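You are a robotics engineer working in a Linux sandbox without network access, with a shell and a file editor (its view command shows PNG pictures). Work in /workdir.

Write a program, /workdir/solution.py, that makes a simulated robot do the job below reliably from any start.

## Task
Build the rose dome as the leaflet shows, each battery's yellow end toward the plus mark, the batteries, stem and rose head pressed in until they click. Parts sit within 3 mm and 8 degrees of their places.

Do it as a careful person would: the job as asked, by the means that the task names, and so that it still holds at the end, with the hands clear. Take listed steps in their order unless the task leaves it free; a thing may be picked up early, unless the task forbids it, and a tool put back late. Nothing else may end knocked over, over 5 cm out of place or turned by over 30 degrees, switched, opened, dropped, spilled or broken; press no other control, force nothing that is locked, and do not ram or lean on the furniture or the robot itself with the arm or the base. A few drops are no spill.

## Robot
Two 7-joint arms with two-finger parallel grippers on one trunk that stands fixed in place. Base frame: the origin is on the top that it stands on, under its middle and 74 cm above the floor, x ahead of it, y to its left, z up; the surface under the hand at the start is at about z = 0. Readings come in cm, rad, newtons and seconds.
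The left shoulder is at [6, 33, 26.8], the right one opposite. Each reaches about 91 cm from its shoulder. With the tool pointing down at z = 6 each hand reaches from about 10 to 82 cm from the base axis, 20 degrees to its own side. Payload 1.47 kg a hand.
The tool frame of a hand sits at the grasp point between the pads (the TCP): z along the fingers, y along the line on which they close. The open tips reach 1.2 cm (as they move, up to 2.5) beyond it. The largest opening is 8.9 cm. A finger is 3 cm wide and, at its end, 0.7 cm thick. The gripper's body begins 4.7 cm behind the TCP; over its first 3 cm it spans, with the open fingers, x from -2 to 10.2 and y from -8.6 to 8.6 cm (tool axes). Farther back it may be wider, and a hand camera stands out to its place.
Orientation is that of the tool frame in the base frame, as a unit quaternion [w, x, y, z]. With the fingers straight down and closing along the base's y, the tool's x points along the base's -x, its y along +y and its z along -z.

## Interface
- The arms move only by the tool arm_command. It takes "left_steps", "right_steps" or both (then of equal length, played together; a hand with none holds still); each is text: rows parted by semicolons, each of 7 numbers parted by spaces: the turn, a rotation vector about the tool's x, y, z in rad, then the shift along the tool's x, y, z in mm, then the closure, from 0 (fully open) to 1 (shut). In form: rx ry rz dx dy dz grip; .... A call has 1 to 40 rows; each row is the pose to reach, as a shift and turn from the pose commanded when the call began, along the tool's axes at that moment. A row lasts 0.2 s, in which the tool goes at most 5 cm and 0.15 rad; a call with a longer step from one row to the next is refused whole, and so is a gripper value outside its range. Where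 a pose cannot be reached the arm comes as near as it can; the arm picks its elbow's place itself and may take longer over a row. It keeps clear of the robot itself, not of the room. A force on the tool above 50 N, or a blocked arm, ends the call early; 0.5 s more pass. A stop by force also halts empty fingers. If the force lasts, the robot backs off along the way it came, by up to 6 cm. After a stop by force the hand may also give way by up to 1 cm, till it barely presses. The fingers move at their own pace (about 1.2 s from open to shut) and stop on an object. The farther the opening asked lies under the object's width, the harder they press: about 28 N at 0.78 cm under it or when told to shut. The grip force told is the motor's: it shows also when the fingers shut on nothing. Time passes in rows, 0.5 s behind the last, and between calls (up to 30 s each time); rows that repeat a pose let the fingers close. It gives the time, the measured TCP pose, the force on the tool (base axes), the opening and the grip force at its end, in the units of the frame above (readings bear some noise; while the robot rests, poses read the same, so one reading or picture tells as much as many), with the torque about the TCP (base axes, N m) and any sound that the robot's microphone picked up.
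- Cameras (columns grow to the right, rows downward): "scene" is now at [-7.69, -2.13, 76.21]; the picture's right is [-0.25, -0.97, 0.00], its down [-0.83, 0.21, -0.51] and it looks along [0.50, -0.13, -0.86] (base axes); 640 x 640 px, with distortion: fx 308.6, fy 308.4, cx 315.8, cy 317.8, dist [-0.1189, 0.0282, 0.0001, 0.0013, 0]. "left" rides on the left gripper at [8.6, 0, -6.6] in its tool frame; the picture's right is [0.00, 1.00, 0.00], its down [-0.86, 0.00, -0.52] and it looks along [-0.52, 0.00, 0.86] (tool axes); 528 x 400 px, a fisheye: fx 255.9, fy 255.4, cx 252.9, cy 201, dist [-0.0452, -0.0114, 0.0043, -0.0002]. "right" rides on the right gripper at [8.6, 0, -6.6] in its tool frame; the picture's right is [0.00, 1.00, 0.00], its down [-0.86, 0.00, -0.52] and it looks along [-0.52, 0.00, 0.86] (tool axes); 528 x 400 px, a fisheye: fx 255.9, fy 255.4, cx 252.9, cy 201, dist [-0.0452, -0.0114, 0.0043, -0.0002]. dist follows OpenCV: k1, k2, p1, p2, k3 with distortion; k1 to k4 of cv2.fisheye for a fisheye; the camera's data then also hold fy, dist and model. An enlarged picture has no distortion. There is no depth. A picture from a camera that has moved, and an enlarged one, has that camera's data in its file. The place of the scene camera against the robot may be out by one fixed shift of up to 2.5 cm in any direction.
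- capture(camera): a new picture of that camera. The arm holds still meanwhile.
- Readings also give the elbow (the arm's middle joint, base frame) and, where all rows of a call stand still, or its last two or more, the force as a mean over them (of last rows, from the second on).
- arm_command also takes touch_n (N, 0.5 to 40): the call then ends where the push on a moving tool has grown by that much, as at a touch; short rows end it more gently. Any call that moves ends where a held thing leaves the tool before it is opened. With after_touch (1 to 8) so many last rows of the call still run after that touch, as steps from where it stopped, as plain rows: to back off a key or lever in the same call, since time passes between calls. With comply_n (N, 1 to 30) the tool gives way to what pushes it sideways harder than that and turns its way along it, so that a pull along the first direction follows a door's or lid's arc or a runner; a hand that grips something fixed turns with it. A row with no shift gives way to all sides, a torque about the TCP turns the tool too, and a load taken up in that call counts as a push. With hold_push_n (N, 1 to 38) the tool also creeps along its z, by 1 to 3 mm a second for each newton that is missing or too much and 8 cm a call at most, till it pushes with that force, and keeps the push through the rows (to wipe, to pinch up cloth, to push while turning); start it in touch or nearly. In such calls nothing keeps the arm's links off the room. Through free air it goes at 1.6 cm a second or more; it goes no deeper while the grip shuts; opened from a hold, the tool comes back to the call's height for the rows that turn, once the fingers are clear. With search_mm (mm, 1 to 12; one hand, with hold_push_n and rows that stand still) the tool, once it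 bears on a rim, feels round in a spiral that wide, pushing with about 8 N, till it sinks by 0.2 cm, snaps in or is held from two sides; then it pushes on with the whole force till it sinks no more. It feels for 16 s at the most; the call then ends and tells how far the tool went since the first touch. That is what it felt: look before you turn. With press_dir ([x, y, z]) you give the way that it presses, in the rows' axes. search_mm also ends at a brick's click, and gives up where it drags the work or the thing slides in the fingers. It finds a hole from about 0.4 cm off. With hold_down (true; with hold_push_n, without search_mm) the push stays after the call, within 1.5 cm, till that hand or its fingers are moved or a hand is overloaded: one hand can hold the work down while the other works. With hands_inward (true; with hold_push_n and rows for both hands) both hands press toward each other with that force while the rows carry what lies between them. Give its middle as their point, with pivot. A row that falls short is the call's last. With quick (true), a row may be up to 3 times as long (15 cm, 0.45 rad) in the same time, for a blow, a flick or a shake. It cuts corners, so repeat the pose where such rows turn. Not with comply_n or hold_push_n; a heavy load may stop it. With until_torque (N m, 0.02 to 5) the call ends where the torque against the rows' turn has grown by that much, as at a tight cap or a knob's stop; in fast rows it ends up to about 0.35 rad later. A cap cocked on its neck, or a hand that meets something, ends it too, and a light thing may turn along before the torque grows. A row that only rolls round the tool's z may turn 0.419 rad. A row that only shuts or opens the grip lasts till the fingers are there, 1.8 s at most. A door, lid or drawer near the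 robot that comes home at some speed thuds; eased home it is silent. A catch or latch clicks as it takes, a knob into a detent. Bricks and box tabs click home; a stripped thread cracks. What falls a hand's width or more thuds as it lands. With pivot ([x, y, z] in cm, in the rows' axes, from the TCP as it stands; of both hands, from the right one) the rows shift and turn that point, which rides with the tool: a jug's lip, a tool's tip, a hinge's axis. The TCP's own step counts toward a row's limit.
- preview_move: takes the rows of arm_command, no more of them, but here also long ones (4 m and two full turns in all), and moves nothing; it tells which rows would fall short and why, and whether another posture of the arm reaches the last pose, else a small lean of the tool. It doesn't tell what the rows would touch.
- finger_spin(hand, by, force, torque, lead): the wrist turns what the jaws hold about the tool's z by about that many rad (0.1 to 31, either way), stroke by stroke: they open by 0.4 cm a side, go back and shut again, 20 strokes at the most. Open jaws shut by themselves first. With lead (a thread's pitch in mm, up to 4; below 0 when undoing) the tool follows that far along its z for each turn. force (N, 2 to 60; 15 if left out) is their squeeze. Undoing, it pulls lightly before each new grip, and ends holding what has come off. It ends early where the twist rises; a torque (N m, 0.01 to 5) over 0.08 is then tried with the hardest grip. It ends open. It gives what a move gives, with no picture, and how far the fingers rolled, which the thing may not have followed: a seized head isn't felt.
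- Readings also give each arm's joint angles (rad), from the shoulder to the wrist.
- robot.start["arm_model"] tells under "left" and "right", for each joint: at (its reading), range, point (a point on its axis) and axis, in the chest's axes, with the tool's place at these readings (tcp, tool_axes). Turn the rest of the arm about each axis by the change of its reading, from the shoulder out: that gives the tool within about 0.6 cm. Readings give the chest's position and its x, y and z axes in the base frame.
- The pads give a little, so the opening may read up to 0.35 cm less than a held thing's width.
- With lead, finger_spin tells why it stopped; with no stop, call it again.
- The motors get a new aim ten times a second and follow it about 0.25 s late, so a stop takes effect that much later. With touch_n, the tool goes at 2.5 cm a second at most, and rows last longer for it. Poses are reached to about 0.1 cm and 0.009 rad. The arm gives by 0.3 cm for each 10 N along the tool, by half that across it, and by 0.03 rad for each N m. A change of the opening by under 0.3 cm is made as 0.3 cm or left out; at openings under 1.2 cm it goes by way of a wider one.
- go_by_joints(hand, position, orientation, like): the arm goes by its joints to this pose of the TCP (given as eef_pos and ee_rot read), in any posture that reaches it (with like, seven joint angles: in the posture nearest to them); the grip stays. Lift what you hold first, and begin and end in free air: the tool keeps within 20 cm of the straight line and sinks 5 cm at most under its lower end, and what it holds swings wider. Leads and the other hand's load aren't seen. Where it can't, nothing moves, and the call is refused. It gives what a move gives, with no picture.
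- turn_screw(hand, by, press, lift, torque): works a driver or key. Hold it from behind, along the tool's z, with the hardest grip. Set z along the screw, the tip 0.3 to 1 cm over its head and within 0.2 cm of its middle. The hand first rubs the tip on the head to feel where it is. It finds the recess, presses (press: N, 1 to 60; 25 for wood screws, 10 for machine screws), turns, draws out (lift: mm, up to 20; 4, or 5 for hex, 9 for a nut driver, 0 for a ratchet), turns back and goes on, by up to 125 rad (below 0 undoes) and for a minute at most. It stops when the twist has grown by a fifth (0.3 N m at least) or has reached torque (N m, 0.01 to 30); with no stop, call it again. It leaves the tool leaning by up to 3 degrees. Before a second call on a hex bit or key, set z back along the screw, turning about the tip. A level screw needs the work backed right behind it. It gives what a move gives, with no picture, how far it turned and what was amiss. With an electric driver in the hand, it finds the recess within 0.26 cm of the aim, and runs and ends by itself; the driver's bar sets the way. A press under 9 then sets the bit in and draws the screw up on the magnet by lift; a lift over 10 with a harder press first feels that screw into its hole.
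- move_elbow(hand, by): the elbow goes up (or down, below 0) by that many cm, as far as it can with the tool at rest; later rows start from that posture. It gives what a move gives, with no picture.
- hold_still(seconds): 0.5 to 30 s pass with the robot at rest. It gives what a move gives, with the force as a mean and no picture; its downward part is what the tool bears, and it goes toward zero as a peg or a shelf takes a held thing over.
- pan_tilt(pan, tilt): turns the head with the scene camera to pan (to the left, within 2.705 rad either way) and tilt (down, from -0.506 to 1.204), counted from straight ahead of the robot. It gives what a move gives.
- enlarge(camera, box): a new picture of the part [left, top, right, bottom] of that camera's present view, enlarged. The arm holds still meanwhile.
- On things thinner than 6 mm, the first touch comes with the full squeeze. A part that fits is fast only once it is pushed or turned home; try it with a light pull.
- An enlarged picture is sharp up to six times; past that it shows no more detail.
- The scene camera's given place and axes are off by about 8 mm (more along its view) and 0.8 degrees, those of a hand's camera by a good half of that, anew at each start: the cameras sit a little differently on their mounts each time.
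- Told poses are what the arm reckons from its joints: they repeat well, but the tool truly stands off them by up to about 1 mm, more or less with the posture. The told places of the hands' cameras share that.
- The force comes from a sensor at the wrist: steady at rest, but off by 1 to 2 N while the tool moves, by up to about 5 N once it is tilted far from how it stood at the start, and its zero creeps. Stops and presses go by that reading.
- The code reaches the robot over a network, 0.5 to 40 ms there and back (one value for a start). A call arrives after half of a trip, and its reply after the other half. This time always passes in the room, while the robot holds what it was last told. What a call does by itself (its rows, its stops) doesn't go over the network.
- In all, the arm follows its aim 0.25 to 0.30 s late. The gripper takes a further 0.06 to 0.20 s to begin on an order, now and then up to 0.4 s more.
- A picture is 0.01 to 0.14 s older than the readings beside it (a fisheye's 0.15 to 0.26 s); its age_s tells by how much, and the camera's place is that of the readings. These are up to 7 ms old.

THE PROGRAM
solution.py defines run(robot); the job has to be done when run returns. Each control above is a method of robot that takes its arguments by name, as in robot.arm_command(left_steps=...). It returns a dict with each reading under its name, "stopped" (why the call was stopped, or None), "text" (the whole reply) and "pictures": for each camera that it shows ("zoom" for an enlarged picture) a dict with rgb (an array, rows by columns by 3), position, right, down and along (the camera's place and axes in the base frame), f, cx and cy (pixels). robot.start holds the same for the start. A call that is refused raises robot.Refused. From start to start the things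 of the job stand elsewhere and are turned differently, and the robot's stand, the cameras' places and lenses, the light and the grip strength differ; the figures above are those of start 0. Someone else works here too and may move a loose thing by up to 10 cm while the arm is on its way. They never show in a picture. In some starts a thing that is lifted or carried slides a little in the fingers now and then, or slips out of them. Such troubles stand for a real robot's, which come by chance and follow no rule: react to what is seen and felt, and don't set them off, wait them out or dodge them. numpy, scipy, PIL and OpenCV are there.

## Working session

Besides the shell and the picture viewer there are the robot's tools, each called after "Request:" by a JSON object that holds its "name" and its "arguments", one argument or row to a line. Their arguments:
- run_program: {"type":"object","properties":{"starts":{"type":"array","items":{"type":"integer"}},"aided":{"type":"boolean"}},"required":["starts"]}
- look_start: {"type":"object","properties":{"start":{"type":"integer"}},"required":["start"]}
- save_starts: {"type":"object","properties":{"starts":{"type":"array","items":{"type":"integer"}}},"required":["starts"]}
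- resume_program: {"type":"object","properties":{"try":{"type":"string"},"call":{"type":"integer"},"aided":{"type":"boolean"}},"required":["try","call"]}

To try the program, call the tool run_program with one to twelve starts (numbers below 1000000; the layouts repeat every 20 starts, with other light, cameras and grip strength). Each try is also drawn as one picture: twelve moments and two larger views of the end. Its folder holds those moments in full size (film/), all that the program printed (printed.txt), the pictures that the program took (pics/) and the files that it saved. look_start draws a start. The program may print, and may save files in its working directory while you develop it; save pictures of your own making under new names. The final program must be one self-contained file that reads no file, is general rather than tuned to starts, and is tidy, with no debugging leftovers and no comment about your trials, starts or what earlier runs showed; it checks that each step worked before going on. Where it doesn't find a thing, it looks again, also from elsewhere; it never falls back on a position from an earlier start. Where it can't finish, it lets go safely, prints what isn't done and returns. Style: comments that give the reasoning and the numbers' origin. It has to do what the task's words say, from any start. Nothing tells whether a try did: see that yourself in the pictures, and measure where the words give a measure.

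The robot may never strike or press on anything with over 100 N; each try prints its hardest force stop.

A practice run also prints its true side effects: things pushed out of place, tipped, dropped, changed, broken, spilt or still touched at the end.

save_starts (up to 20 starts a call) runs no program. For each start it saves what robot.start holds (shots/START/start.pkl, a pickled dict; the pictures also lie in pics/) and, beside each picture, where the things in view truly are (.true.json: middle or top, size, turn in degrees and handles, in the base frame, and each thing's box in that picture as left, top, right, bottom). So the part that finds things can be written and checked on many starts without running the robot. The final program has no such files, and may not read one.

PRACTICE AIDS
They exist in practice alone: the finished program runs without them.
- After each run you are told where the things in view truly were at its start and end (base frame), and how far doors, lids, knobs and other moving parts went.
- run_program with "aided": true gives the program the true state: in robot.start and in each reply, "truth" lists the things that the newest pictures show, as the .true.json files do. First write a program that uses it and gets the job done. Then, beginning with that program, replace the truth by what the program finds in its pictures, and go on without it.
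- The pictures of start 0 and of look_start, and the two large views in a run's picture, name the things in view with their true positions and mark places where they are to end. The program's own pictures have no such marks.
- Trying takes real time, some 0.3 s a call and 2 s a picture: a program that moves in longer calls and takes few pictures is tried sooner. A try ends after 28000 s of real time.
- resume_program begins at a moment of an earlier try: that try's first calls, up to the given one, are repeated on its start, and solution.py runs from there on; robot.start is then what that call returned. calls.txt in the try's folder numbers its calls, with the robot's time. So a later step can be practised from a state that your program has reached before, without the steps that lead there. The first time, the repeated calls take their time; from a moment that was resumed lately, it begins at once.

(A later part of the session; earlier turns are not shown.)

```bash
cd /workdir; G='^(=====|TROUBLE|TRUE|size up|turned over|tipped|STOP|TRAVEL|DROPPED|FIND|MAKE|SHORT|refused)'; for s in 2108 2319; do echo "## $s"; grep -E "$G" runs/049_start$s/log.txt | awk '/DROPPED light/{p=1} p' | cut -c1-130 | head -48; done
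```

```text
## 2108
DROPPED light ring [32.35 26.85  7.95] [-0.49 -0.95  0.  ]
TROUBLE light ring the light ring was dropped
===== light ring 413.0
FIND light ring
size up light ring [30.02 32.32  1.13] tilt 180 score 0.00
size up light ring [32.13 17.62  2.78] tilt 177 score 0.05
size up light ring [42.65 17.62  2.74] tilt 178 score 0.01
size up light ring [46.54 45.28  3.07] tilt 90 score 0.52
TRUE light ring ([46.2, 45.6, 3.1], 90)
tipped 0 4.136300923699312 [-0.02 -0.03  0.04]
FIND light ring
size up light ring [48.08 44.36  2.17] tilt 34 score 0.34
size up light ring [40.96 18.69  1.13] tilt 180 score 0.00
size up light ring [29.13 40.41  2.29] tilt 86 score 0.18
size up light ring [25.75 39.52  1.23] tilt 176 score 0.07
size up light ring [25.98 39.19  1.55] tilt 172 score 0.13
size up light ring [53.94 44.88  2.28] tilt 91 score 0.14
size up light ring [29.57 42.39  1.04] tilt 178 score 0.06
size up light ring [52.01 69.23  1.19] tilt 177 score 0.04
TRUE light ring ([47.9, 44.5, 2.6], 146)
TROUBLE light ring the light ring is nowhere to be seen
===== light ring 883.3
FIND light ring
size up light ring [48.07 44.35  2.14] tilt 34 score 0.36
TRUE light ring ([47.9, 44.5, 2.6], 146)
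TROUBLE light ring it sits loose, 0.1 cm and 20 degrees off its place
===== light ring 989.4
===== stem 1038.2
===== leaf pair 1093.1
DROPPED leaf pair [34.39 20.04 12.79] [ 0.01 -1.42  0.  ]
TROUBLE leaf pair the leaf pair was dropped
===== leaf pair 1120.2
FIND leaf pair
size up leaf pair [29.37 14.15  1.73] tilt 177 score 0.66
TRUE leaf pair ([29.5, 14.1, 0.9], 178)
refused right [ 52.72 -15.22  32.74] [24.28 14.43 10.5 ] [ 0.15  0.22  0.4   1.5  -0.34  1.62  0.31] [ 0.79  0.64  0.68  1.64 -0.6
turned over 108.68657587951567 [27.47 47.61  2.28]
FIND leaf pair
refused left [31.56 42.98 28.59] [23.3  48.51  9.  ] [-1.17 -1.03  0.51  2.56  0.52  1.43 -0.07] [-1.65 -1.1   1.08  2.95  1.    1
size up leaf pair [27.79 48.91  1.73] tilt 177 score 0.71
TRUE leaf pair ([27.9, 48.9, 0.9], 178)
refused left [42.05 21.78 19.85] [ 35.88 -13.5    8.03] [ 0.46 -0.25 -0.21  2.38  0.06  1.04  0.99] [ 1.21  0.48 -0.03  2.45  0.49
turned over 94.14649634353033 [ 37.59 -14.98   2.05]
FIND leaf pair
size up leaf pair [ 39.03 -16.82   1.77] tilt 177 score 0.62
TRUE leaf pair ([39.0, -16.8, 0.9], 178)
refused right [ 36.51 -14.56  10.19] [ 35.93 -13.52   7.98] [ 0.71 -0.11  0.12  2.63 -0.85  0.83 -0.91] [ 1.2   0.11 -0.2   2.54 -
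turned over 94.22007911362567 [ 37.48 -15.     2.1 ]
## 2319
DROPPED light ring [20.58  4.18  7.25] [-1.31  0.51  0.  ]
TROUBLE light ring the light ring was dropped
===== light ring 370.1
FIND light ring
size up light ring [20.06  6.87  1.06] tilt 180 score 0.77
TRUE light ring ([20.0, 6.9, 0.6], 180)
turned over 91.27312924717283 [47.55  0.02  2.25]
FIND light ring
size up light ring [47.49 -1.68  0.14] tilt 173 score 0.07
size up light ring [28.95  7.43  3.73] tilt 91 score 0.05
size up light ring [39.59 24.64  2.73] tilt 180 score 0.00
size up light ring [ 31.78 -26.13   2.22] tilt 90 score 0.15
size up light ring [ 33.17 -23.03   1.21] tilt 176 score 0.05
size up light ring [ 35.16 -26.81   2.51] tilt 90 score 0.14
size up light ring [55.81 34.3   1.18] tilt 177 score 0.03
size up light ring [39.5  15.73  3.76] tilt 90 score 0.07
TRUE light ring ([47.4, -0.4, 2.1], 90)
TROUBLE light ring the light ring is nowhere to be seen
===== light ring 762.8
FIND light ring
size up light ring [35.24 25.62  2.33] tilt 89 score 0.04
size up light ring [57.39 33.99  2.25] tilt 90 score 0.32
size up light ring [47.42 -1.13  2.09] tilt 92 score 0.33
size up light ring [37.47 12.59  2.7 ] tilt 175 score 0.08
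size up light ring [28.82 14.89  2.85] tilt 175 score 0.08
size up light ring [27.29 18.63  2.73] tilt 180 score 0.00
size up light ring [ 40.31 -22.47   0.42] tilt 178 score 0.04
size up light ring [ 42.19 -23.56   2.29] tilt 90 score 0.22
TRUE light ring ([47.4, -0.4, 2.1], 90)
TROUBLE light ring the light ring is nowhere to be seen
===== light ring 1087.7
FIND light ring
size up light ring [57.32 31.87  2.29] tilt 91 score 0.34
size up light ring [57.39 34.    2.35] tilt 90 score 0.34
size up light ring [10.34 15.42  2.28] tilt 90 score 0.00
size up light ring [47.58 -0.82  1.81] tilt 178 score 0.07
size up light ring [58.28  5.11  1.84] tilt 89 score 0.26
size up light ring [ 42.19 -23.55   2.22] tilt 90 score 0.21
size up light ring [ 38.67 -23.32   1.13] tilt 180 score 0.00
size up light ring [41.36  8.57  2.12] tilt 90 score 0.22
TRUE light ring ([47.4, -0.4, 2.1], 90)
TROUBLE light ring the light ring is nowhere to be seen
===== light ring 1446.5
FIND light ring
size up light ring [57.43 34.21  2.26] tilt 90 score 0.33
size up light ring [58.66 22.33  1.3 ] tilt 179 score 0.08
size up light ring [ 43.34 -17.74   0.92] tilt 84 score 0.16
size up light ring [ 37.16 -20.43   1.13] tilt 180 score 0.00
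```

```bash
cd /workdir && wc -l dev/*.py *.py && cat dev/b_arm.py
```

```text
   128 dev/a_geom.py
   426 dev/b_arm.py
   309 dev/c_cam.py
    30 dev/cal0.py
   197 dev/d_parts.py
    23 dev/dims.py
    17 dev/dims2.py
   472 dev/e_things.py
     4 dev/ed.py
   148 dev/f_table.py
    66 dev/fake.py
   249 dev/g_cell.py
   507 dev/h_job.py
    15 dev/held_test.py
    48 dev/leaf0.py
  2552 dev/lib.py
    63 dev/lib0.py
    12 dev/mont.py
    12 dev/mosaic.py
     4 dev/resume.py
    38 dev/rose0.py
    36 dev/scan0.py
    22 dev/scan1.py
    26 dev/sum.py
   944 dev/survey_prog.py
     7 dev/truth.py
   175 dev/x_exp.py
  1392 dev/xlib.py
   119 dev/y_dev.py
  2552 solution.py
 10593 total
# ---------------------------------------------------------------- the room

def cylinder(middle, radius, top, foot=-5.0):
    """Distance from points to an upright cylinder."""
    def distance(points):
        out = np.hypot(points[..., 0] - middle[0], points[..., 1] - middle[1]) - radius
        over = np.maximum(points[..., 2] - top, foot - points[..., 2])
        return np.where((out > 0) & (over > 0), np.hypot(out, over), np.maximum(out, over))
    return distance


def block(pose, half):
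    """Distance from points to a box with these half sizes about pose."""
    back = pose.inverse()

    def distance(points):
        out = np.abs(back(points)) - half
        return length(np.maximum(out, 0)) + np.minimum(out.max(-1), 0)
    return distance


def balls(spheres):
    """Distance from points to a set of spheres (rows of x, y, z, radius)."""
    low, high = (spheres[:, :3] - spheres[:, 3:]).min(0), (spheres[:, :3] + spheres[:, 3:]).max(0)

    def distance(points):
        far = np.maximum(low - points, points - high).max(-1)   # enough for points well away
        near = points[far < 12]
        square = (near ** 2).sum(1)[:, None] + (spheres[:, :3] ** 2).sum(1) - 2 * near @ spheres[:, :3].T
        far[far < 12] = (np.sqrt(np.maximum(square, 0)) - spheres[:, 3]).min(1)
        return far
    return distance


# ---------------------------------------------------------------- the arms

FULL_GAP = 8.88      # opening at closure 0; it falls linearly to 0 at closure 1
FINGER_HALF = 1.4    # half a fingertip's width; 2 cm higher up it is 1.5


def tip_reach(gap):
    """How far the tips stand beyond the TCP: they swing on 5.5 cm links, 1.2 open, 2.5 at most."""
    return np.sqrt(5.5 ** 2 - (gap / 2 - 0.9) ** 2) - 3.0


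def finger_spheres(gap):
    """Spheres (tool frame) that fill both fingers: 0.7 cm thick at the end, 1.3 cm higher up."""
    tip = tip_reach(gap)
    one = [(x, gap / 2 + 0.35, tip - 0.35, 0.35) for x in (-1.2, -0.4, 0.4, 1.2)]
    one += [(x, gap / 2 + 0.65, tip - back, 0.7) for x in (-0.9, 0.9) for back in (1.6, 2.6, 3.6)]
    one = np.array(one)
    return np.vstack([one, one * [1, -1, 1, 1]])


def body_spheres(gap):
    """Spheres (tool frame) round the knuckles, the gripper's body and the camera on its strut."""
    tip = tip_reach(gap)
    side = np.array([(0, gap / 2 + 1.6, tip - 5.0, 1.7), (0, 0.33 * gap + 4.5, tip - 7.7, 1.7),
                     (0, 3.0, -7.0, 2.8), (0, 2.0, -11.5, 3.9)])
    middle = [(0, 0, -7.0, 2.8), (0, 0, -16.5, 5.0), (9.3, 0, -7.7, 2.5), (6.0, 0, -10.5, 1.5),
              (-4.3, 0, -10.2, 2.8)]
    return np.vstack([side, side * [1, -1, 1, 1], middle])


class Chain:
    """One arm's kinematics, for many postures at once, from the robot's own arm model."""

    def __init__(self, model, chest):
        self.at = np.array(model["at"])
        self.low, self.high = np.array(model["range"]).T
        self.points = chest(model["point"])
        self.axes = unit(np.array(model["axis"]) @ chest.R.T)
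        self.tool = chest * Pose(model["tcp"], Rotation.from_matrix(
            np.array(model["tool_axes"]).T).as_matrix())
        self.cross = np.array([np.cross(np.eye(3), a) for a in self.axes])
        self.shoulder = self.points[0]

    def forward(self, q):
        """TCP places, tool axes, and each joint's point and axis, for postures q (n, 7)."""
        n = len(q)
        R, t = np.tile(np.eye(3), (n, 1, 1)), np.zeros((n, 3))
        points, axes = np.empty((n, 7, 3)), np.empty((n, 7, 3))
        sin, cos = np.sin(q - self.at), np.cos(q - self.at)
        for j, K in enumerate(self.cross):
            points[:, j], axes[:, j] = R @ self.points[j] + t, R @ self.axes[j]
            R = R @ (np.eye(3) + sin[:, j, None, None] * K + (1 - cos[:, j, None, None]) * (K @ K))
            t = points[:, j] - R @ self.points[j]
        return R @ self.tool.p + t, R @ self.tool.R, points, axes

    def pose(self, q):
        p, R = self.forward(q[None])[:2]
        return Pose(p[0], R[0])

    def solve(self, p, R, q, rounds=25):
        """Damped least squares from postures q to poses (p, R); gives postures and which arrived."""
        q = q.copy()
        for i in range(rounds + 1):
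            tcp, tool, points, axes = self.forward(q)
            # 20 cm per rad weighs turns like shifts at about a hand's length.
            error = np.hstack([(p - tcp) / 20, rotvec(R @ tool.transpose(0, 2, 1))])
            if i == rounds:
                return q, length(error) < 0.01
            J = np.concatenate([np.cross(axes, tcp[:, None] - points) / 20, axes], 2)
            gain = np.linalg.solve(J.transpose(0, 2, 1) @ J + 0.003 * np.eye(6), error[..., None])
            step = (J @ gain)[..., 0]
            step *= np.minimum(1, 0.5 / (np.abs(step).max(1, keepdims=True) + 1e-9))
            q = np.clip(q + step, self.low + 0.12, self.high - 0.12)

    def seeds(self, p):
        """Elbow-up postures that face p, with a spread of elbow swings and wrist turns."""
        face = np.sign(self.axes[0, 2]) * bearing(p - self.shoulder)
        return np.array([[face - 0.6 * swing, 0.0, swing, 1.3, wrist, 1.2, roll]
                         for swing, wrist in ((0, 0), (0.9, 0), (-0.9, 0), (0, 1.5), (0, -1.5))
                         for roll in (-1.6, 1.6)])

    def link_spheres(self, points, axes):
        """Spheres (n, k, 4) round the upper arm (the first four), the forearm and the wrist."""
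        shoulder, bend, elbow, wrist, flange = (points[:, j] for j in (1, 2, 3, 4, 6))
        along = axes[:, 4] * np.sign(((wrist - elbow) * axes[:, 4]).sum(1, keepdims=True))
        rows = [(shoulder + (bend - shoulder) * s, 7.0) for s in (0.25, 0.5, 0.75)] + [(elbow, 8.0)]
        rows += [(wrist - along * back, 6.0) for back in (30, 22, 15, 8, 0)]
        rows += [((wrist + flange) / 2, 6.0), (flange, 4.5)]
        return np.stack([np.column_stack([c, np.full(len(c), r)]) for c, r in rows], 1)


def placed(p, R, spheres):
    """Spheres given in a frame, for n poses (p, R) of that frame: (n, k, 4)."""
    centres = spheres[:, :3] @ R.transpose(0, 2, 1) + p[:, None]
    return np.concatenate([centres, np.broadcast_to(spheres[:, 3:], (*centres.shape[:2], 1))], 2)


def room_left(spheres, obstacles):
    """The least free room (n,) between each set of spheres (n, k, 4) and the obstacles."""
    least = np.full(len(spheres), 50.0)
    for distance in obstacles:
        least = np.minimum(least, (distance(spheres[..., :3]) - spheres[..., 3]).min(1))
    return least


class Hand:
    """One arm with its gripper and camera: plans moves clear of the room and carries them out."""

    def __init__(self, cell, name):
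        self.cell, self.robot, self.name = cell, cell.robot, name
        start = cell.robot.start
        chest = Pose(start["chest position"], np.array(start["chest axes"]).T)
        self.chain = Chain(start["arm_model"][name], chest)
        self.aim = self.pose          # the commanded pose, from which rows count
        self.closure = 0.0
        self.part = None              # what it holds,
        self.held = None              # and that part's pose in the tool frame
        self.mount = Pose()           # the camera's true pose in its told frame
        self.lens = View(start["pictures"][name])
        self.camera = self.pose.inverse() * self.lens.told   # as told, in the tool frame

    def reading(self, what):
        return self.cell.last[f"{self.name}_{what}"]

    @property
    def pose(self):
        w, x, y, z = self.reading("ee_rot")
        return Pose(self.reading("eef_pos"), Rotation.from_quat([x, y, z, w]).as_matrix())

    @property
    def q(self):
        return np.array(self.reading("joint angles"))

    @property
    def gap(self):
        return self.reading("finger_gap")

    @property
    def force(self):
        return np.array(self.reading("wrist_force"))

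    def grips(self, part):
        """Whether the fingers press on something of this part's width."""
        return part.widths[0] < self.gap < part.widths[1] and self.reading("finger_force") > 0.7

    @property
    def other(self):
        return next(hand for hand in self.cell.hands if hand is not self)

    @property
    def load(self):
        """Spheres round what is held, in the tool frame."""
        return self.part.spheres(self.held) if self.part else np.zeros((0, 4))

    # ---- planning

    def spheres(self):
        """Spheres round the arm from the shoulder out, with the margin that the robot keeps between arms."""
        p, R, points, axes = self.chain.forward(self.q[None])
        tool = np.vstack([body_spheres(self.gap), finger_spheres(self.gap)[::3], self.load])
        arm = np.vstack([[*self.chain.shoulder, 7.5], self.chain.link_spheres(points, axes)[0]])
        return np.vstack([arm + [0, 0, 0, 6.0], placed(p, R, tool)[0] + [0, 0, 0, 1.0]])

    def room(self, q, gap, ignore=(), other=True, fingers=True):
        """Free room in cm round the arm, and what it holds, in each of the postures q."""
        p, R, points, axes = self.chain.forward(q)
        links = self.chain.link_spheres(points, axes)
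        tool = placed(p, R, np.vstack([body_spheres(gap)] + [finger_spheres(gap), self.load] * fingers))
        around = self.cell.obstacles(ignore) + [self.other.column(), balls(self.other.spheres()[:None if other else 1])]
        far = np.concatenate([links[:, 5:], tool], 1)
        to_upper_arm = length(far[:, 2:, None, :3] - links[:, None, :3, :3]) - far[:, 2:, None, 3] - 6.5
        return np.minimum.reduce([room_left(links[:, :5], around), to_upper_arm.min((1, 2)),
                                  room_left(far, around + [self.column()])])

    def column(self):
        """The arm's own foot and shoulder: 6.5 cm in radius, 7 cm higher than the joint."""
        return cylinder(self.chain.shoulder, 6.5, self.chain.shoulder[2] + 7)

    def postures(self, ways, gap, touched=None, other=True, need=0.8):
        """For each way (a list of poses gone through in straight lines): cost and first posture.

        The cost is infinite where no posture follows the way with the needed room to spare.
        It prefers room, joints far from their ends, a plain elbow and a short trip.
        touched: the way ends with the fingers at these things, which then don't count.
        """
        chain = self.chain
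        seeds = [np.vstack([chain.seeds(way[0].p), self.q]) for way in ways]
        q, owner = np.vstack(seeds), np.repeat(np.arange(len(ways)), len(seeds[0]))
        room, edge, first = np.full(len(q), 50.0), np.full(len(q), 9.0), q
        for k in range(len(ways[0])):
            p, R = np.array([way[k].p for way in ways]), np.array([way[k].R for way in ways])
            before = q
            q, ok = chain.solve(p[owner], R[owner], q, 10 if k else 25)
            if k:
                ok &= np.abs(q - before).max(1) < 1.0
            else:
                first = q
            q, first, owner, room, edge = q[ok], first[ok], owner[ok], room[ok], edge[ok]
            if not len(q):
                break
            at_work = touched is not None and k == len(ways[0]) - 1
            # Steps in between count too: a thing as thin as the stem fits between two poses.
            for share in (1,) if at_work or not k else (1 / 3, 2 / 3, 1):
                room = np.minimum(room, self.room(before[ok] + share * (q - before[ok]), gap,
                                                  touched if at_work else (), other, not at_work))
            edge = np.minimum(edge, np.minimum(q - chain.low, chain.high - q).min(1))
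        cost = (0.6 * np.maximum(0, 4 - room) + 5 * np.maximum(0, 0.45 - edge)
                + 0.5 * np.abs(first[:, 2]) + 0.3 * np.abs(first[:, 4])
                + 1.5 * np.maximum(0, 0.5 - np.abs(first[:, 5]))
                + 0.15 * length((first - self.q) * [1, 1, 1, 1, 1, 1, 0.6]))
        cost[room < need] = np.inf
        costs, best = np.full(len(ways), np.inf), np.zeros((len(ways), 7))
        for i in np.argsort(-cost):
            costs[owner[i]], best[owner[i]] = cost[i], first[i]
        return costs, best

    def route(self, goal):
        """Postures to pass on the way to the posture goal, joined by straight joint moves."""
        start, chain = self.q, self.chain
        ends = self.room(np.array([start, goal]), self.gap)
        # A heavy part hangs from its knob: tilted, it would turn in the fingers.
        plumb = self.held.axis if self.part and self.part.heavy else None

        def free(a, b):
            q = np.linspace(a, b, int(np.abs(b - a).max() / 0.04) + 2)
            p, R = chain.forward(q)[:2]
            # 2.5 cm of room on the way; near an end that has less, as much as it has.
            need = np.minimum.reduce([np.full(len(q), 2.5)] + [
                room - 0.3 + 4 * np.abs(q - end).max(1) for room, end in zip(ends, (start, goal))])
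            level = plumb is None or (R[:, 2] @ plumb).min() > np.cos(0.2)
            return level and bool((self.room(q, self.gap) >= need).all())

        if free(start, goal):
            return [goal]
        # Stations: each end raised, and postures in between raised and drawn in at random.
        random = np.random.default_rng(0)
        lifts = np.array([6.0, 14.0, 24.0])
        share = np.concatenate([np.zeros(3), np.ones(3), random.uniform(0, 1, 70)])
        q = start + share[:, None] * (goal - start)
        q[6:] += random.normal(0, 0.35, (70, 7)) * [1, 0.3, 0.5, 0.3, 0.3, 0.3, 1]
        p, R = chain.forward(q)[:2]
        p[:, 2] += np.concatenate([lifts, lifts, random.uniform(0, 28, 70)])
        if plumb is not None:
            R = np.array([between(r @ plumb, UP) @ r for r in R])
        q, ok = chain.solve(p, R, q)
        q = q[ok & (self.room(q, self.gap) > 2.5)]
        nodes = np.vstack([start, goal, q])
        span = length((nodes[:, None] - nodes) * [1.5, 1.5, 1, 1, 0.6, 0.6, 0.4]) + 0.3
        checked = set()
        for _ in range(400):   # shortest path first; an edge is only checked when it is used
            reach, before = dijkstra(span, indices=1, return_predecessors=True)
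            if not np.isfinite(reach[0]):
                break
            path = [0]
            while path[-1] != 1:
                path.append(before[path[-1]])
            for a, b in zip(path, path[1:]):
                if (a, b) not in checked and not free(nodes[a], nodes[b]):
                    span[a, b] = span[b, a] = np.inf
                    break
                checked.add((a, b))
            else:
                return list(nodes[path[1:]])
        return None

    # ---- moving

    def travel(self, pose, posture):
        """Go by joints through free air to pose, in this posture. False if no way is found."""
        route = self.route(posture)
        if route is None:
            return False
        legs = []
        for a, b in zip([self.q] + route, route):
            # Legs that stay near their chord leave the robot no reason to pick its own detour.
            for n in range(1, 9):
                p = self.chain.forward(np.linspace(a, b, 2 * n + 1))[0]
                if (length(p[1::2] - (p[:-1:2] + p[2::2]) / 2).max() < 8
                        and (np.minimum(p[:-1:2, 2], p[2::2, 2]) - p[1::2, 2]).max() < 2.5):
                    break
            legs += list(np.linspace(a, b, n + 1)[1:])
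        for q in legs:
            if not self.leg(pose if q is legs[-1] else self.chain.pose(q), q):
                return False
        return True

    def leg(self, pose, posture):
        x, y, z, w = Rotation.from_matrix(pose.R).as_quat()
        try:
            self.cell.note(self.robot.go_by_joints(
                hand=self.name, position=[float(v) for v in pose.p],
                orientation=[float(v) for v in (w, x, y, z)], like=[float(v) for v in posture]))
        except self.robot.Refused:
            log("refused", self.name, self.pose.p, pose.p, self.q, posture)   #D
            # The tool can still be led along the same way in rows, unless the wrist has to flip.
            if np.abs(posture - self.q)[[2, 4]].max() > 1.5:
                return False
            way = [self.chain.pose(q) for q in np.linspace(self.q, posture, 13)[1:-1]]
            return self.follow(way + [pose], step=4.0) is None
        arrived = not self.cell.last["stopped"] and length(self.pose.p - pose.p) < 0.6
        if not arrived: log("TRAVEL STOPPED", self.name, self.cell.last["stopped"], self.pose.p, pose.p)   #D
        self.aim = pose if arrived else self.pose
        return arrived

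    def go(self, ways, extra=0.0, **how):
        """Travel to the start of the best of these ways; gives its number, or None."""
        costs, postures = self.postures(ways, self.gap, **how)
        costs = costs + extra
        for i in np.argsort(costs)[:4]:
            if np.isfinite(costs[i]) and self.travel(ways[i][0], postures[i]):
                return i
        return None

    def send(self, poses, **options):
        """One call with these poses as its rows; gives why it stopped early, or None."""
        steps = [self.aim.inverse() * pose for pose in poses]
        rows = [" ".join(f"{v:.4f}" for v in (*rotvec(s.R), *(10 * s.p), self.closure)) for s in steps]
        self.cell.note(self.robot.arm_command(**{f"{self.name}_steps": ";".join(rows)}, **options))
        stopped = self.cell.last["stopped"]
        if stopped and "as much as was asked" not in stopped: log("STOP", self.pose.p, poses[-1].p, self.q, self.room(self.q[None], self.gap), stopped)   #D
        # After a stop or a push, the robot counts from where the tool is.
        self.aim = self.pose if stopped or "hold_push_n" in options else poses[-1]
        return stopped

    def follow(self, way, step=2.5, **options):
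        """Move through these poses, at most step cm a row; gives why it stopped early, or None."""
        poses = []
        for a, b in zip([self.aim] + way, way):
            turn = length(rotvec(a.R.T @ b.R))
            n = int(np.ceil(max(length(b.p - a.p) / step, turn / 0.12, 1)))
            poses += [a.toward(b, i / n) for i in range(1, n + 1)]
        for i in range(0, len(poses), 40):
            stopped = self.send(poses[i:i + 40], **options)
            if stopped:
                return stopped
            if length(self.pose.p - self.aim.p) > 0.6:
                log("SHORT", self.pose.p, self.aim.p, self.q, self.room(self.q[None], self.gap), self.force, [l for l in self.cell.last["text"].split("\n") if not l.startswith(("left_","right_","chest","head"))])   #D
                self.aim = self.pose   # the robot has given up the pose that it could not reach
                return "the pose is out of reach"
        return None

    def glide(self, *way, **options):
        """Move through free air, where nothing should stop the hand."""
        stopped = self.follow(list(way), **options)
        if stopped:
            raise Trouble(f"the {self.name} hand was stopped on its way: {stopped}")

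    def align(self, point, target):
        """Bring a point of the tool frame right over target: left to itself, the arm lands up to 1 mm aside."""
        for _ in range(3):
            miss = (target - self.pose(point)) * [1, 1, 0]
            log("  miss", miss)   #D
            if length(miss) < 0.035:
                break
            self.glide(self.aim.shifted(miss))

    def set_gap(self, gap):
        self.closure = float(np.clip(1 - gap / FULL_GAP, 0, 1))
        self.send([self.aim])

    # ---- looking

    def screen(self):
        """What hides things from the camera: the fingers at their opening, and the load."""
        return self.gap, np.zeros((0, 4)) if self.part and self.part.clear else self.load

    def shot(self, points, margin):
        """An enlarged picture of these points and what lies within margin cm of them."""
        # A picture is up to 0.26 s older than its readings, so the arm has to have come to rest.
        self.cell.note(self.robot.hold_still(seconds=0.5))
        tool, points = self.pose, np.atleast_2d(points)
        camera = tool * self.camera * self.mount
        pixels = self.lens.pixels(points, camera)
        rims = self.lens.focal[0] * np.arctan(margin / length(points - camera.p))[:, None]
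        low, high = (pixels - rims).min(0), (pixels + rims).max(0)
        # Six times is the most that an enlargement gains.
        half = np.clip((high - low).max() / 2, self.lens.size[0] / 12, self.lens.size[1] / 2)
        middle = np.clip((low + high) / 2, half, self.lens.size - half)
        box = [int(v) for v in (*(middle - half), *(middle + half))]
        picture = self.robot.enlarge(camera=self.name, box=box)["pictures"]["zoom"]
        return View(picture, self.mount, tool, *self.screen())

    def vantage(self, tool, points):
        """The pose tool, moved to or from its camera's side till the most of the points show."""
        view = copy(self.lens)
        view.gap, view.load = self.screen()

        def merit(pose):
            view.tool, view.camera = pose, pose * self.camera
            return view.shows(points).mean() - 0.012 * length(pose.p - tool.p)
        side = heading(bearing(tool.R[:, 0]))
        return max((tool.shifted(by * side) for by in np.arange(-12, 12.1, 2)), key=merit)
```

```bash
cd /workdir && cat dev/h_job.py | sed -n 1,420p
```

```text
# ---------------------------------------------------------------- the job

ATTEMPTS = 7


def rising(tool):
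    """The way up by 1 cm in the plane of the pads."""
    across = tool.R[:, 1]
    way = UP - across * across[2]
    return way / way[2]


def approach(tool):
    """The way to a grip: from where the fingers clear the part, along them, then down between them."""
    over = tool.shifted(2 * rising(tool))
    return [over.shifted(-5.2 * tool.axis), over, tool]


class Job(Cell):
    """Builds the dome, part by part: take it, line it up, lower it, press it, look at it."""

    def build(self):
        if not resumed(self):   #D
            self.survey()   #D
        self.survey()   #F
        for part in self.parts:
            if part.seat: continue   #D
            checkpoint(self, part)   #D
            lost = None
            for attempt in range(ATTEMPTS):
                try:
                    log("=====", part.name, self.last["clock"])   #D
                    if attempt:
                        self.let_go()
                    if lost:
                        self.find(lost)
                    self.build_in(part)
                    break
                except Trouble as trouble:
                    print(f"{part.name}: {trouble}")
                    log("TROUBLE", part.name, trouble)   #D
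                    lost = trouble.thing if isinstance(trouble, Lost) else None
            else:
                part.seat = None
                raise Trouble(f"the {part.name} would not go in")

    def build_in(self, part):
        if part.seat is None:
            for thing in (self.base, part):
                if thing.pose is None:
                    self.find(thing)
            self.stand_up(part)
            hand = self.take(part, self.ways_in)
            if hand is None:
                self.make_way(part)
                hand = self.take(part, self.ways_in)
            if hand is None:
                raise Trouble("no hand has room to take it and build it in")
            self.put_in(hand)
        self.inspect(part)

    def make_way(self, part):
        """Set a neighbour aside that is in the way, or else the part itself, for a better grip."""
        loose = [other for other in self.parts if other.pose and not other.seat and (other is not self.stem or other.askew)]
        loose.sort(key=lambda other: length(other.place - part.place))
        in_the_way = [other for other in loose[:4] if other is not part and self.plan(part, self.ways_in(part), [other])]
        for other in in_the_way + [part] * (part in loose):
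            log("MAKE WAY", other.name)   #D
            hand = self.take(other, self.ways_aside)
            if hand:
                self.gauge_held(hand)
                return self.set_down(hand, self.ways_aside(other))

    # ---- choosing

    def free_seats(self, part):
        taken = [other.seat.p for other in self.built()[1:] if other.name == part.name]
        return [seat for seat in part.seats() if all(length(seat.p - p) > 1 for p in taken)]

    def build_top(self):
        return max(thing.top + (thing.seat.p[2] if thing.seat else 0) for thing in self.built())

    def ways_in(self, part):
        """The part's last stretch to each of its seats, from 2 cm over all that is built so far."""
        seats = [self.base.pose * seat for seat in self.free_seats(part)]
        over = 2.0 if part.hold is part.usual else 4.5   # other holds have the fingers lower than its foot
        return [[Pose(at_height(seat.p, self.build_top() + over), seat.R), seat] for seat in seats]

    def ways_aside(self, part, count=1, R=None):
        """Its last stretch to so many bare patches of the table, near by and in easy reach, in eight turns.

        It comes to lie as it lay before, or else with the axes R.
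        """
        pose = part.pose or self.origin
        pose = pose if R is None else Pose(pose.p, R)
        place = pose(part.middle)
        spots = np.mgrid[20:51:2.5, -50:51:2.5, 1:2].reshape(3, -1).T
        # Tall things need a wider berth than flat ones: the gripper's body is 8 cm wider than the fingers.
        room = np.min([np.minimum(distance(spots), distance(spots + 9 * UP) - 8 * (distance(spots + 9 * UP) < 14))
                       for distance in self.obstacles([part])[1:]], 0)
        room = np.minimum(room, length(spots[:, None, :2] - FEET).min(1) - 15)
        merit, ends = np.minimum(room, part.core + 8) - 0.03 * (length(spots - place) + length(spots - 35 * X)), []
        foot = pose.shifted(-at_height(place, part.lowest(pose)))
        for _ in range(count):
            spot = spots[merit.argmax()]
            merit[length(spots - spot) < 12] = -np.inf
            ends += [upright(at_height(spot, 0), turn) * foot for turn in ROUND[::2]]
        return [[end.shifted(6 * UP), end] for end in ends]

    def reach(self, hand, ways, gap, touched):
        """What each of the tool's ways costs this hand, with the other one parked."""
        keys = np.round([[*way[-1].p, *way[-1].R.ravel()] for way in ways], 2) + 0.0
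        _, first, back = np.unique(keys, axis=0, return_index=True, return_inverse=True)
        return hand.postures([ways[i] for i in first], gap, touched, other=False)[0][back.ravel()]

    def touched(self, part):
        """What the hand comes near on purpose when it takes the part."""
        return [part] + self.built() * self.on_base(part)

    def finger_room(self, part, ignore=()):
        """For each grip, the room round the fingers while they close."""
        fingers = np.vstack([finger_spheres(gap) for gap in np.linspace(np.mean(part.widths), part.wide, 3)])
        takes = [part.pose * grip for grip, _ in part.grips]
        # Raised by 0.45 cm, so that what the part stands on does not count as being in the way.
        spheres = placed(np.array([take.p + 0.45 * UP for take in takes]), np.array([take.R for take in takes]), fingers)
        room = room_left(spheres, self.obstacles(self.touched(part) + list(ignore)))
        return np.where((spheres[..., 2] - spheres[..., 3]).min(1) - 0.45 > self.floor(part.place) - 0.3 * (not part.askew), room, -1)

    def plan(self, part, ends, ignore=()):
        """The hands and grips (by number) that can take the part and bring it down one of the ways ends, the best first."""
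        takes = [approach(part.pose * grip)[::2] for grip, _ in part.grips]
        puts = [[pose * grip for pose in way] for grip, _ in part.grips for way in ends]
        room = self.finger_room(part, ignore)
        own = np.array([cost for _, cost in part.grips]) + 12 * np.maximum(0, 0.55 - room) + 2.5 * part.tries
        own[room < -0.15] = np.inf
        options = []
        for hand in self.hands:
            costs = own + self.reach(hand, takes, part.wide, self.touched(part) + list(ignore))
            if np.isfinite(costs).any():
                costs += self.reach(hand, puts, np.mean(part.widths), self.built()).reshape(len(takes), -1).min(1)
                options += [(cost, hand, k) for k, cost in enumerate(costs) if np.isfinite(cost)]
        options.sort(key=lambda option: option[0])
        log("plan", part.name, len(options), [(round(c, 1), h.name[0], round(float(np.arcsin(-part.grips[k][0].R[2, 0])), 2), room[k].round(2)) for c, h, k in options[:3]])   #D
        return [option[1:] for option in options]

    # ---- taking

    def take(self, part, ends):
        """Look at the part, grip it and lift it; gives the hand, or None if there is no room for that.

        ends(part) gives the ways down which the part is to go afterwards.
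        """
        on_base = self.on_base(part)
        scanned = not part.askew and self.vacant(part, part.place)
        if scanned:
            options = self.plan(part, ends(part))
            self.glance(options[0][0] if options else self.hands[int(part.place[1] < 0)], part)
        for _ in range(3):
            before, room = part.pose, self.finger_room(part)
            for hand, k in self.plan(part, ends(part))[:6]:
                hand.set_gap(part.loose if on_base and part.hold is part.usual else part.wide)
                grip = part.grips[k][0]
                way = approach(before * grip)[::2]
                views = self.sight(hand, way[0], part.extent(before), way, self.touched(part))
                if views:
                    hand.glide(way[0])
                    break
            else:
                return None
            pose, score = part.gauge_built(views, before) if on_base and part.green else part.gauge(views, before)
            show(f"take_{part.name}", views, [(pose, part.outline)])   #D
            log("gauge", pose.p, "moved", pose.p - before.p, "yaw %.1f tilt %.1f score %.2f" % (np.degrees(pose.yaw), np.degrees(pose.tilt), score))   #D
            if score < SEEN:
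                part.tries[k] += 1
                part.misses.append(part.place)
                raise Trouble("from close by it is not where it was seen") if scanned else Lost(part)
            self.record(part, pose)
            # The grip was chosen for the rough pose; it holds good if the exact one is much the same.
            if (length(pose(grip.p) - before(grip.p)) < 1.2 and length(rotvec(pose.R @ before.R.T)) < 0.4
                    and self.finger_room(part)[k] > min(0.3, room[k] - 0.1)):
                break
        part.tries[k] += 1
        hover, over, tool = approach(part.pose * grip)
        hand.glide(hover)
        # Reaching for the foot of a fallen part, the fingers may come down on its leaves or loops a little early.
        if (hand.follow([over, tool], step=0.5, touch_n=5)
                and hand.pose.p[2] - tool.p[2] > (0.25 if part.hold is part.usual else 0.45)):
            raise Trouble("the fingers met something on their way down")
        hand.set_gap(part.squeeze)
        log("closed", hand.gap, hand.reading("finger_force"), "off", hand.pose.p - tool.p, "F", hand.force)   #D
        if not hand.grips(part):
            raise Trouble(f"the fingers closed to {hand.gap:.1f} cm, and not on it")
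        hand.part, hand.held, self.origin = part, hand.pose.inverse() * part.pose, part.pose
        part.pose, part.misses = None, []
        if on_base:
            hand.glide(tool.shifted((self.build_top() + 2 - self.origin.p[2]) * UP), step=1.2)
        else:
            hand.glide(over, hover, step=1.2)
        return hand

    def gauge_held(self, hand):
        """See how the part sits in the fingers now."""
        part = hand.part
        points = hand.held(part.held_outline(hand.held.inverse()(hand.camera.p))[:, :3])
        middle, radius = points.mean(0), length(points - points.mean(0)).max()
        here = hand.aim
        if part.green:
            hand.follow([self.backdrop(hand, here(middle), radius + 0.3)])
        view = hand.shot(hand.pose(points), 1.5)
        log("backdrop", hand.aim.p - here.p)   #D
        hand.glide(here)
        guess = view.tool * hand.held
        view.load = ()
        pose, score = part.gauge_held(view, guess)
        show(f"held_{part.name}", view, [(pose, part.held_outline)])   #D
        log("held", (pose.p - guess.p) @ view.tool.R, np.degrees(rotvec(pose.R @ guess.R.T) @ view.tool.R), "score %.2f" % score, "gap", hand.gap)   #D
        if score >= SEEN:
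            hand.held = view.tool.inverse() * pose

    # ---- building in

    def landmarks(self):
        """Outlines in the base's frame: one by which the build is found, and that of its free top."""
        if not self.cover.seat:
            return base_outline, base_outline
        if self.dome.seat:
            return (moved(self.dome.seat, knob_outline),) * 2
        if not self.stem.seat:
            return moved(self.cover.seat, cover_outline), post_outline
        moss = moved(self.cover.seat, moss_outline)

        def mound(eye):
            return np.vstack([moss(eye), plinth_outline(eye)])
        bare = self.built()[-1]
        if bare is self.stem or bare.height + bare.top < 11:
            low = POST_TOP + 0.6 if bare is self.stem else bare.height + 1.9
            return mound, lambda eye: shaft_outline(low, self.stem.height + STEM_LENGTH, eye)
        return mound, mound

    def gauge_base(self, views, whole, top):
        turn = 0.05 if whole is base_outline else FIXED
        standing = upright(at_height(self.base.pose.p, 0), self.base.pose.yaw)
        pose, score = locate(views, whole, [standing], 1.6, [0.3, 0.3, 0.04, FIXED, FIXED, turn])
        if score < 0.7 * SEEN:   # the build itself hides much of it
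            show("lost_base", views, [(pose, whole)])   #D
            raise Lost(self.base)
        exact, share = fit(views, top, pose, [0.08, 0.08, 0.03, FIXED, FIXED, FIXED], 0.15)
        show("base", views, [(pose, whole), (exact, top)])   #D
        log("base", pose.p, "moved", pose.p - self.base.pose.p, "yaw %.1f score %.2f" % (np.degrees(pose.yaw), score), "top", exact.p - pose.p, "%.2f" % share)   #D
        self.record(self.base, exact if share > 0.5 else pose)

    def line_up(self, hand, part):
        """Bring the part over the best of its seats and measure both; gives that seat."""
        seats = self.free_seats(part)
        ways = [[pose * hand.held.inverse() for pose in way] for way in self.ways_in(part)]
        costs = self.reach(hand, ways, hand.gap, self.built())
        points = self.base.pose(np.vstack([all_round(outline) for outline in self.landmarks()]))
        for i in np.argsort(costs)[:4]:
            views = np.isfinite(costs[i]) and self.sight(hand, ways[i][0], points, ways[i], self.built())
            if views:
                self.gauge_base(views, *self.landmarks())
                self.gauge_held(hand)
                hand.glide(ways[i][0])
                return seats[i]
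        raise Trouble("there is no room to bring it over the base")

    def sink(self, hand, goal, till=-0.8, force=3, step=0.4):
        """Go straight down, at most till so far over goal; True if the load bears on something first."""
        if hand.aim.p[2] < goal.p[2] + till:
            return False
        stopped = hand.follow([Pose(at_height(hand.aim.p, goal.p[2] + till), goal.R)], step=step, touch_n=force)
        if stopped: log("lowered", hand.pose.p - goal.p, "F", hand.force - self.unloaded, "M", hand.reading("moment"), hand.gap, force)   #D
        return bool(stopped)

    def lower(self, hand, pose):
        """Lower the part to pose, feeling for the way in where it lands on a rim. True when it is down."""
        part = hand.part
        goal, clicks = pose * hand.held.inverse(), self.clicks
        hand.glide(Pose(at_height(goal.p, hand.aim.p[2]), goal.R))
        self.unloaded = hand.force
        if self.sink(hand, goal, part.lead + 0.4):
            return False
        for force in part.pushes:
            # A stop takes 0.25 s, so the rim is passed slowly.
            bears = self.sink(hand, goal, part.lead - 0.5, force, 0.15) or self.sink(hand, goal, force=force, step=0.3)
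            over = hand.pose.p[2] - goal.p[2]
            if self.clicks > clicks or not bears or over < part.slack:
                return bears or self.clicks > clicks
            if over > part.lead - 0.6 and force == 6:   # a mere graze would have given way to that
                hand.send([hand.aim] * 3, hold_push_n=5, search_mm=3, press_dir=[round(float(v), 3) for v in -hand.aim.R[2]])
                log("SEARCH", hand.pose.p - goal.p, self.last["text"][:0], self.last["stopped"])   #D
                if self.clicks > clicks:
                    return True
        # Held askew, it may jam on its guide; let go, it slides down by itself.
        return not part.click and over < part.lead - 1.0

    def press(self, hand, clicks):
        """Push down in steps of up to 8 N till the part clicks; 40 N is more than any of them needs."""
        # A push from a bent arm also pushes toward its shoulder; the aim is moved against that.
        out = hand.aim.p - hand.chain.shoulder
        sway = out * [1, 1, 0] * out[2] / (out[:2] @ out[:2])
        for _ in range(26):
            felt = hand.force - self.unloaded
            if self.clicks > clicks or felt[2] > 40:
                break
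            sink = 0.03 * min(8, 44 - felt[2])
            stopped = hand.send([hand.aim.shifted(sink * (sway - UP) + 0.01 * felt * [1, 1, 0])])
            log("  press", hand.pose.p, hand.force - self.unloaded, hand.gap)   #D
            if stopped:
                break
        hand.send([Pose(hand.pose.p, hand.aim.R)])
        return self.clicks > clicks

    def withdrawn(self, hand):
        """The tool's pose raised in the plane of the pads, till the fingers are 2 cm over the build."""
        lowest = hand.aim(finger_spheres(hand.gap)[:, :3])[:, 2].min() - 0.35
        return hand.aim.shifted(max(self.build_top() + 2 - lowest, 0) * rising(hand.aim))

    def release(self, hand, part, opening):
        """Open the fingers. Where they may be under the part, they back out level before they go up."""
        hand.set_gap(opening)
        if part.hold is not part.usual:
            eased = hand.aim.shifted(0.25 * UP)
            hand.follow([eased, eased.shifted(-4 * heading(bearing(eased.axis)))], step=0.4, touch_n=4)
            part.hold_by(part.usual)

    def put_in(self, hand):
        """Carry the hand's part to the base, low over the table, set it in its place and let go."""
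        part = hand.part
        for _ in range(3):
            seat, clicks = self.line_up(hand, part), self.clicks
            above = hand.aim
            try:
                down = self.lower(hand, self.base.pose * seat) and (not part.click or self.press(hand, clicks))
            except Lost:   # it has slid out right over its place, so that is where it is looked for
                down = True
            if down:
                hand.part, part.seat, part.fast = None, seat, self.clicks > clicks
                self.record(part, self.base.pose * seat)
                self.release(hand, part, part.loose)
                self.builder = hand, self.base.pose.inverse() * self.withdrawn(hand)
                return hand.glide(self.withdrawn(hand), step=1.5)
            hand.glide(Pose(at_height(hand.aim.p, above.p[2]), hand.aim.R), step=1.0)
        raise Trouble("it does not go home")

    def view_built(self, part):
        """The pose in which a part is seen in the build, with the hand clear of it."""
        hand, above = self.builder
        # The base is light and goes along with whatever steers a part, so it is measured in the same pictures.
        marks = (plinth_outline,) * 2 if part is self.dome else () if self.dome.seat else self.landmarks()
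        points = np.vstack([self.base.pose(all_round(mark)) for mark in marks] + [part.extent(part.pose)] * (part is not self.dome))
        sights = (self.sight(hand, self.base.pose * Pose(R=rot(turn * UP)) * above, points)
                  for turn in (0, 0.8, -0.8, 1.6, -1.6, np.pi))
        views = next(filter(None, sights), None)
        if not views:
            raise Trouble(f"there is no room to look at the {part.name} in its place")
        if marks:
            self.gauge_base(views, *marks)
        pose, score = part.gauge_built(views, part.pose)
        show(f"inspect_{part.name}", views, [(pose, part.outline)])   #D
        log("inspect", pose.p - part.pose.p, "turn %.1f score %.2f" % (np.degrees(length(rotvec(pose.R @ part.pose.R.T))), score))   #D
        return pose if score >= SEEN else None

    def inspect(self, part):
        """See that the part stays in its place; if not, it counts as loose again."""
        pose = self.view_built(part)
        if pose is None:
            part.seat = None
            raise Lost(part)
        off, turn = pose.p - part.pose.p, length(rotvec(pose.R @ part.pose.R.T))
        if max(length(off[:2]), abs(off[2])) > part.play or turn > np.radians(5.5) or part.click and not part.fast:
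            part.seat, part.pose = None, pose
            raise Trouble(f"it sits loose, {length(off):.1f} cm and {np.degrees(turn):.0f} degrees off its place")
        if self.dome.seat:
            self.centre_dome(pose if part is self.dome else self.view_built(self.dome))
        if part is not self.parts[-1]:
            self.glance(self.builder[0], self.base)

    def centre_dome(self, pose):
        """Nothing guides the dome, and the bow may drag it; it has to be seen well within the task's 3 mm."""
        for allowed in (0.16, 0.19, 0.22, 0.25):
            if pose is None:
                raise Trouble("the dome's foot is not to be seen on the base")
            if length((pose.p - self.dome.pose.p)[:2]) < allowed:
                return
            self.shift_dome(pose, (self.dome.pose.p - pose.p) * [1, 1, 0])
            pose = self.view_built(self.dome)
        raise Trouble("the dome does not stay in the middle of the base")

    def shift_dome(self, pose, by):
        """Lift the dome a little by the top of its knob, across the bow's loops, and shift it."""
        hand, dome = self.builder[0], self.dome
        pose = upright(pose.p, self.base.pose.yaw)
        options = grips([0, np.pi], LEANS[:5], FLANGE + 1.55, KNOB_TOP - 0.6, 2.1)
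        ways = [approach(pose * grip)[::2] for grip, _ in options]
        k = np.argmin(self.reach(hand, ways, dome.wide, self.built()) + [cost for _, cost in options])
        hand.set_gap(dome.wide)
        views = self.sight(hand, ways[k][0], dome.extent(pose), ways[k], self.built())
        if not views:
            raise Trouble("there is no room to take the dome by its knob")
        # The knob is measured itself, so that closing on it does not move the dome.
        knob, score = fit(views, knob_outline, pose, [0.1, 0.1, 0.03, FIXED, FIXED, FIXED])
        show("knob", views, [(knob, knob_outline)])   #D
        hover, over, tool = approach((knob if score >= SEEN else pose) * options[k][0])
        hand.glide(hover)
        if not hand.follow([over, tool], step=0.5, touch_n=5):
            hand.set_gap(0)
            foot = hand.pose.inverse()(pose.p)
            log("SHIFT", by, knob.p - pose.p, round(score, 2), hand.gap, hand.pose.p - tool.p)   #D
            hand.glide(tool.shifted(0.4 * UP), step=0.2)
            hand.align(foot, pose.p + by)
            self.sink(hand, tool, step=0.15)
            hand.set_gap(dome.wide)
        hand.glide(over, hover, step=1.5)

    # ---- putting aside

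    def set_down(self, hand, ends):
        """Put what the hand holds down at the end of one of these ways of the part, or else elsewhere, and go up."""
        part = hand.part
```

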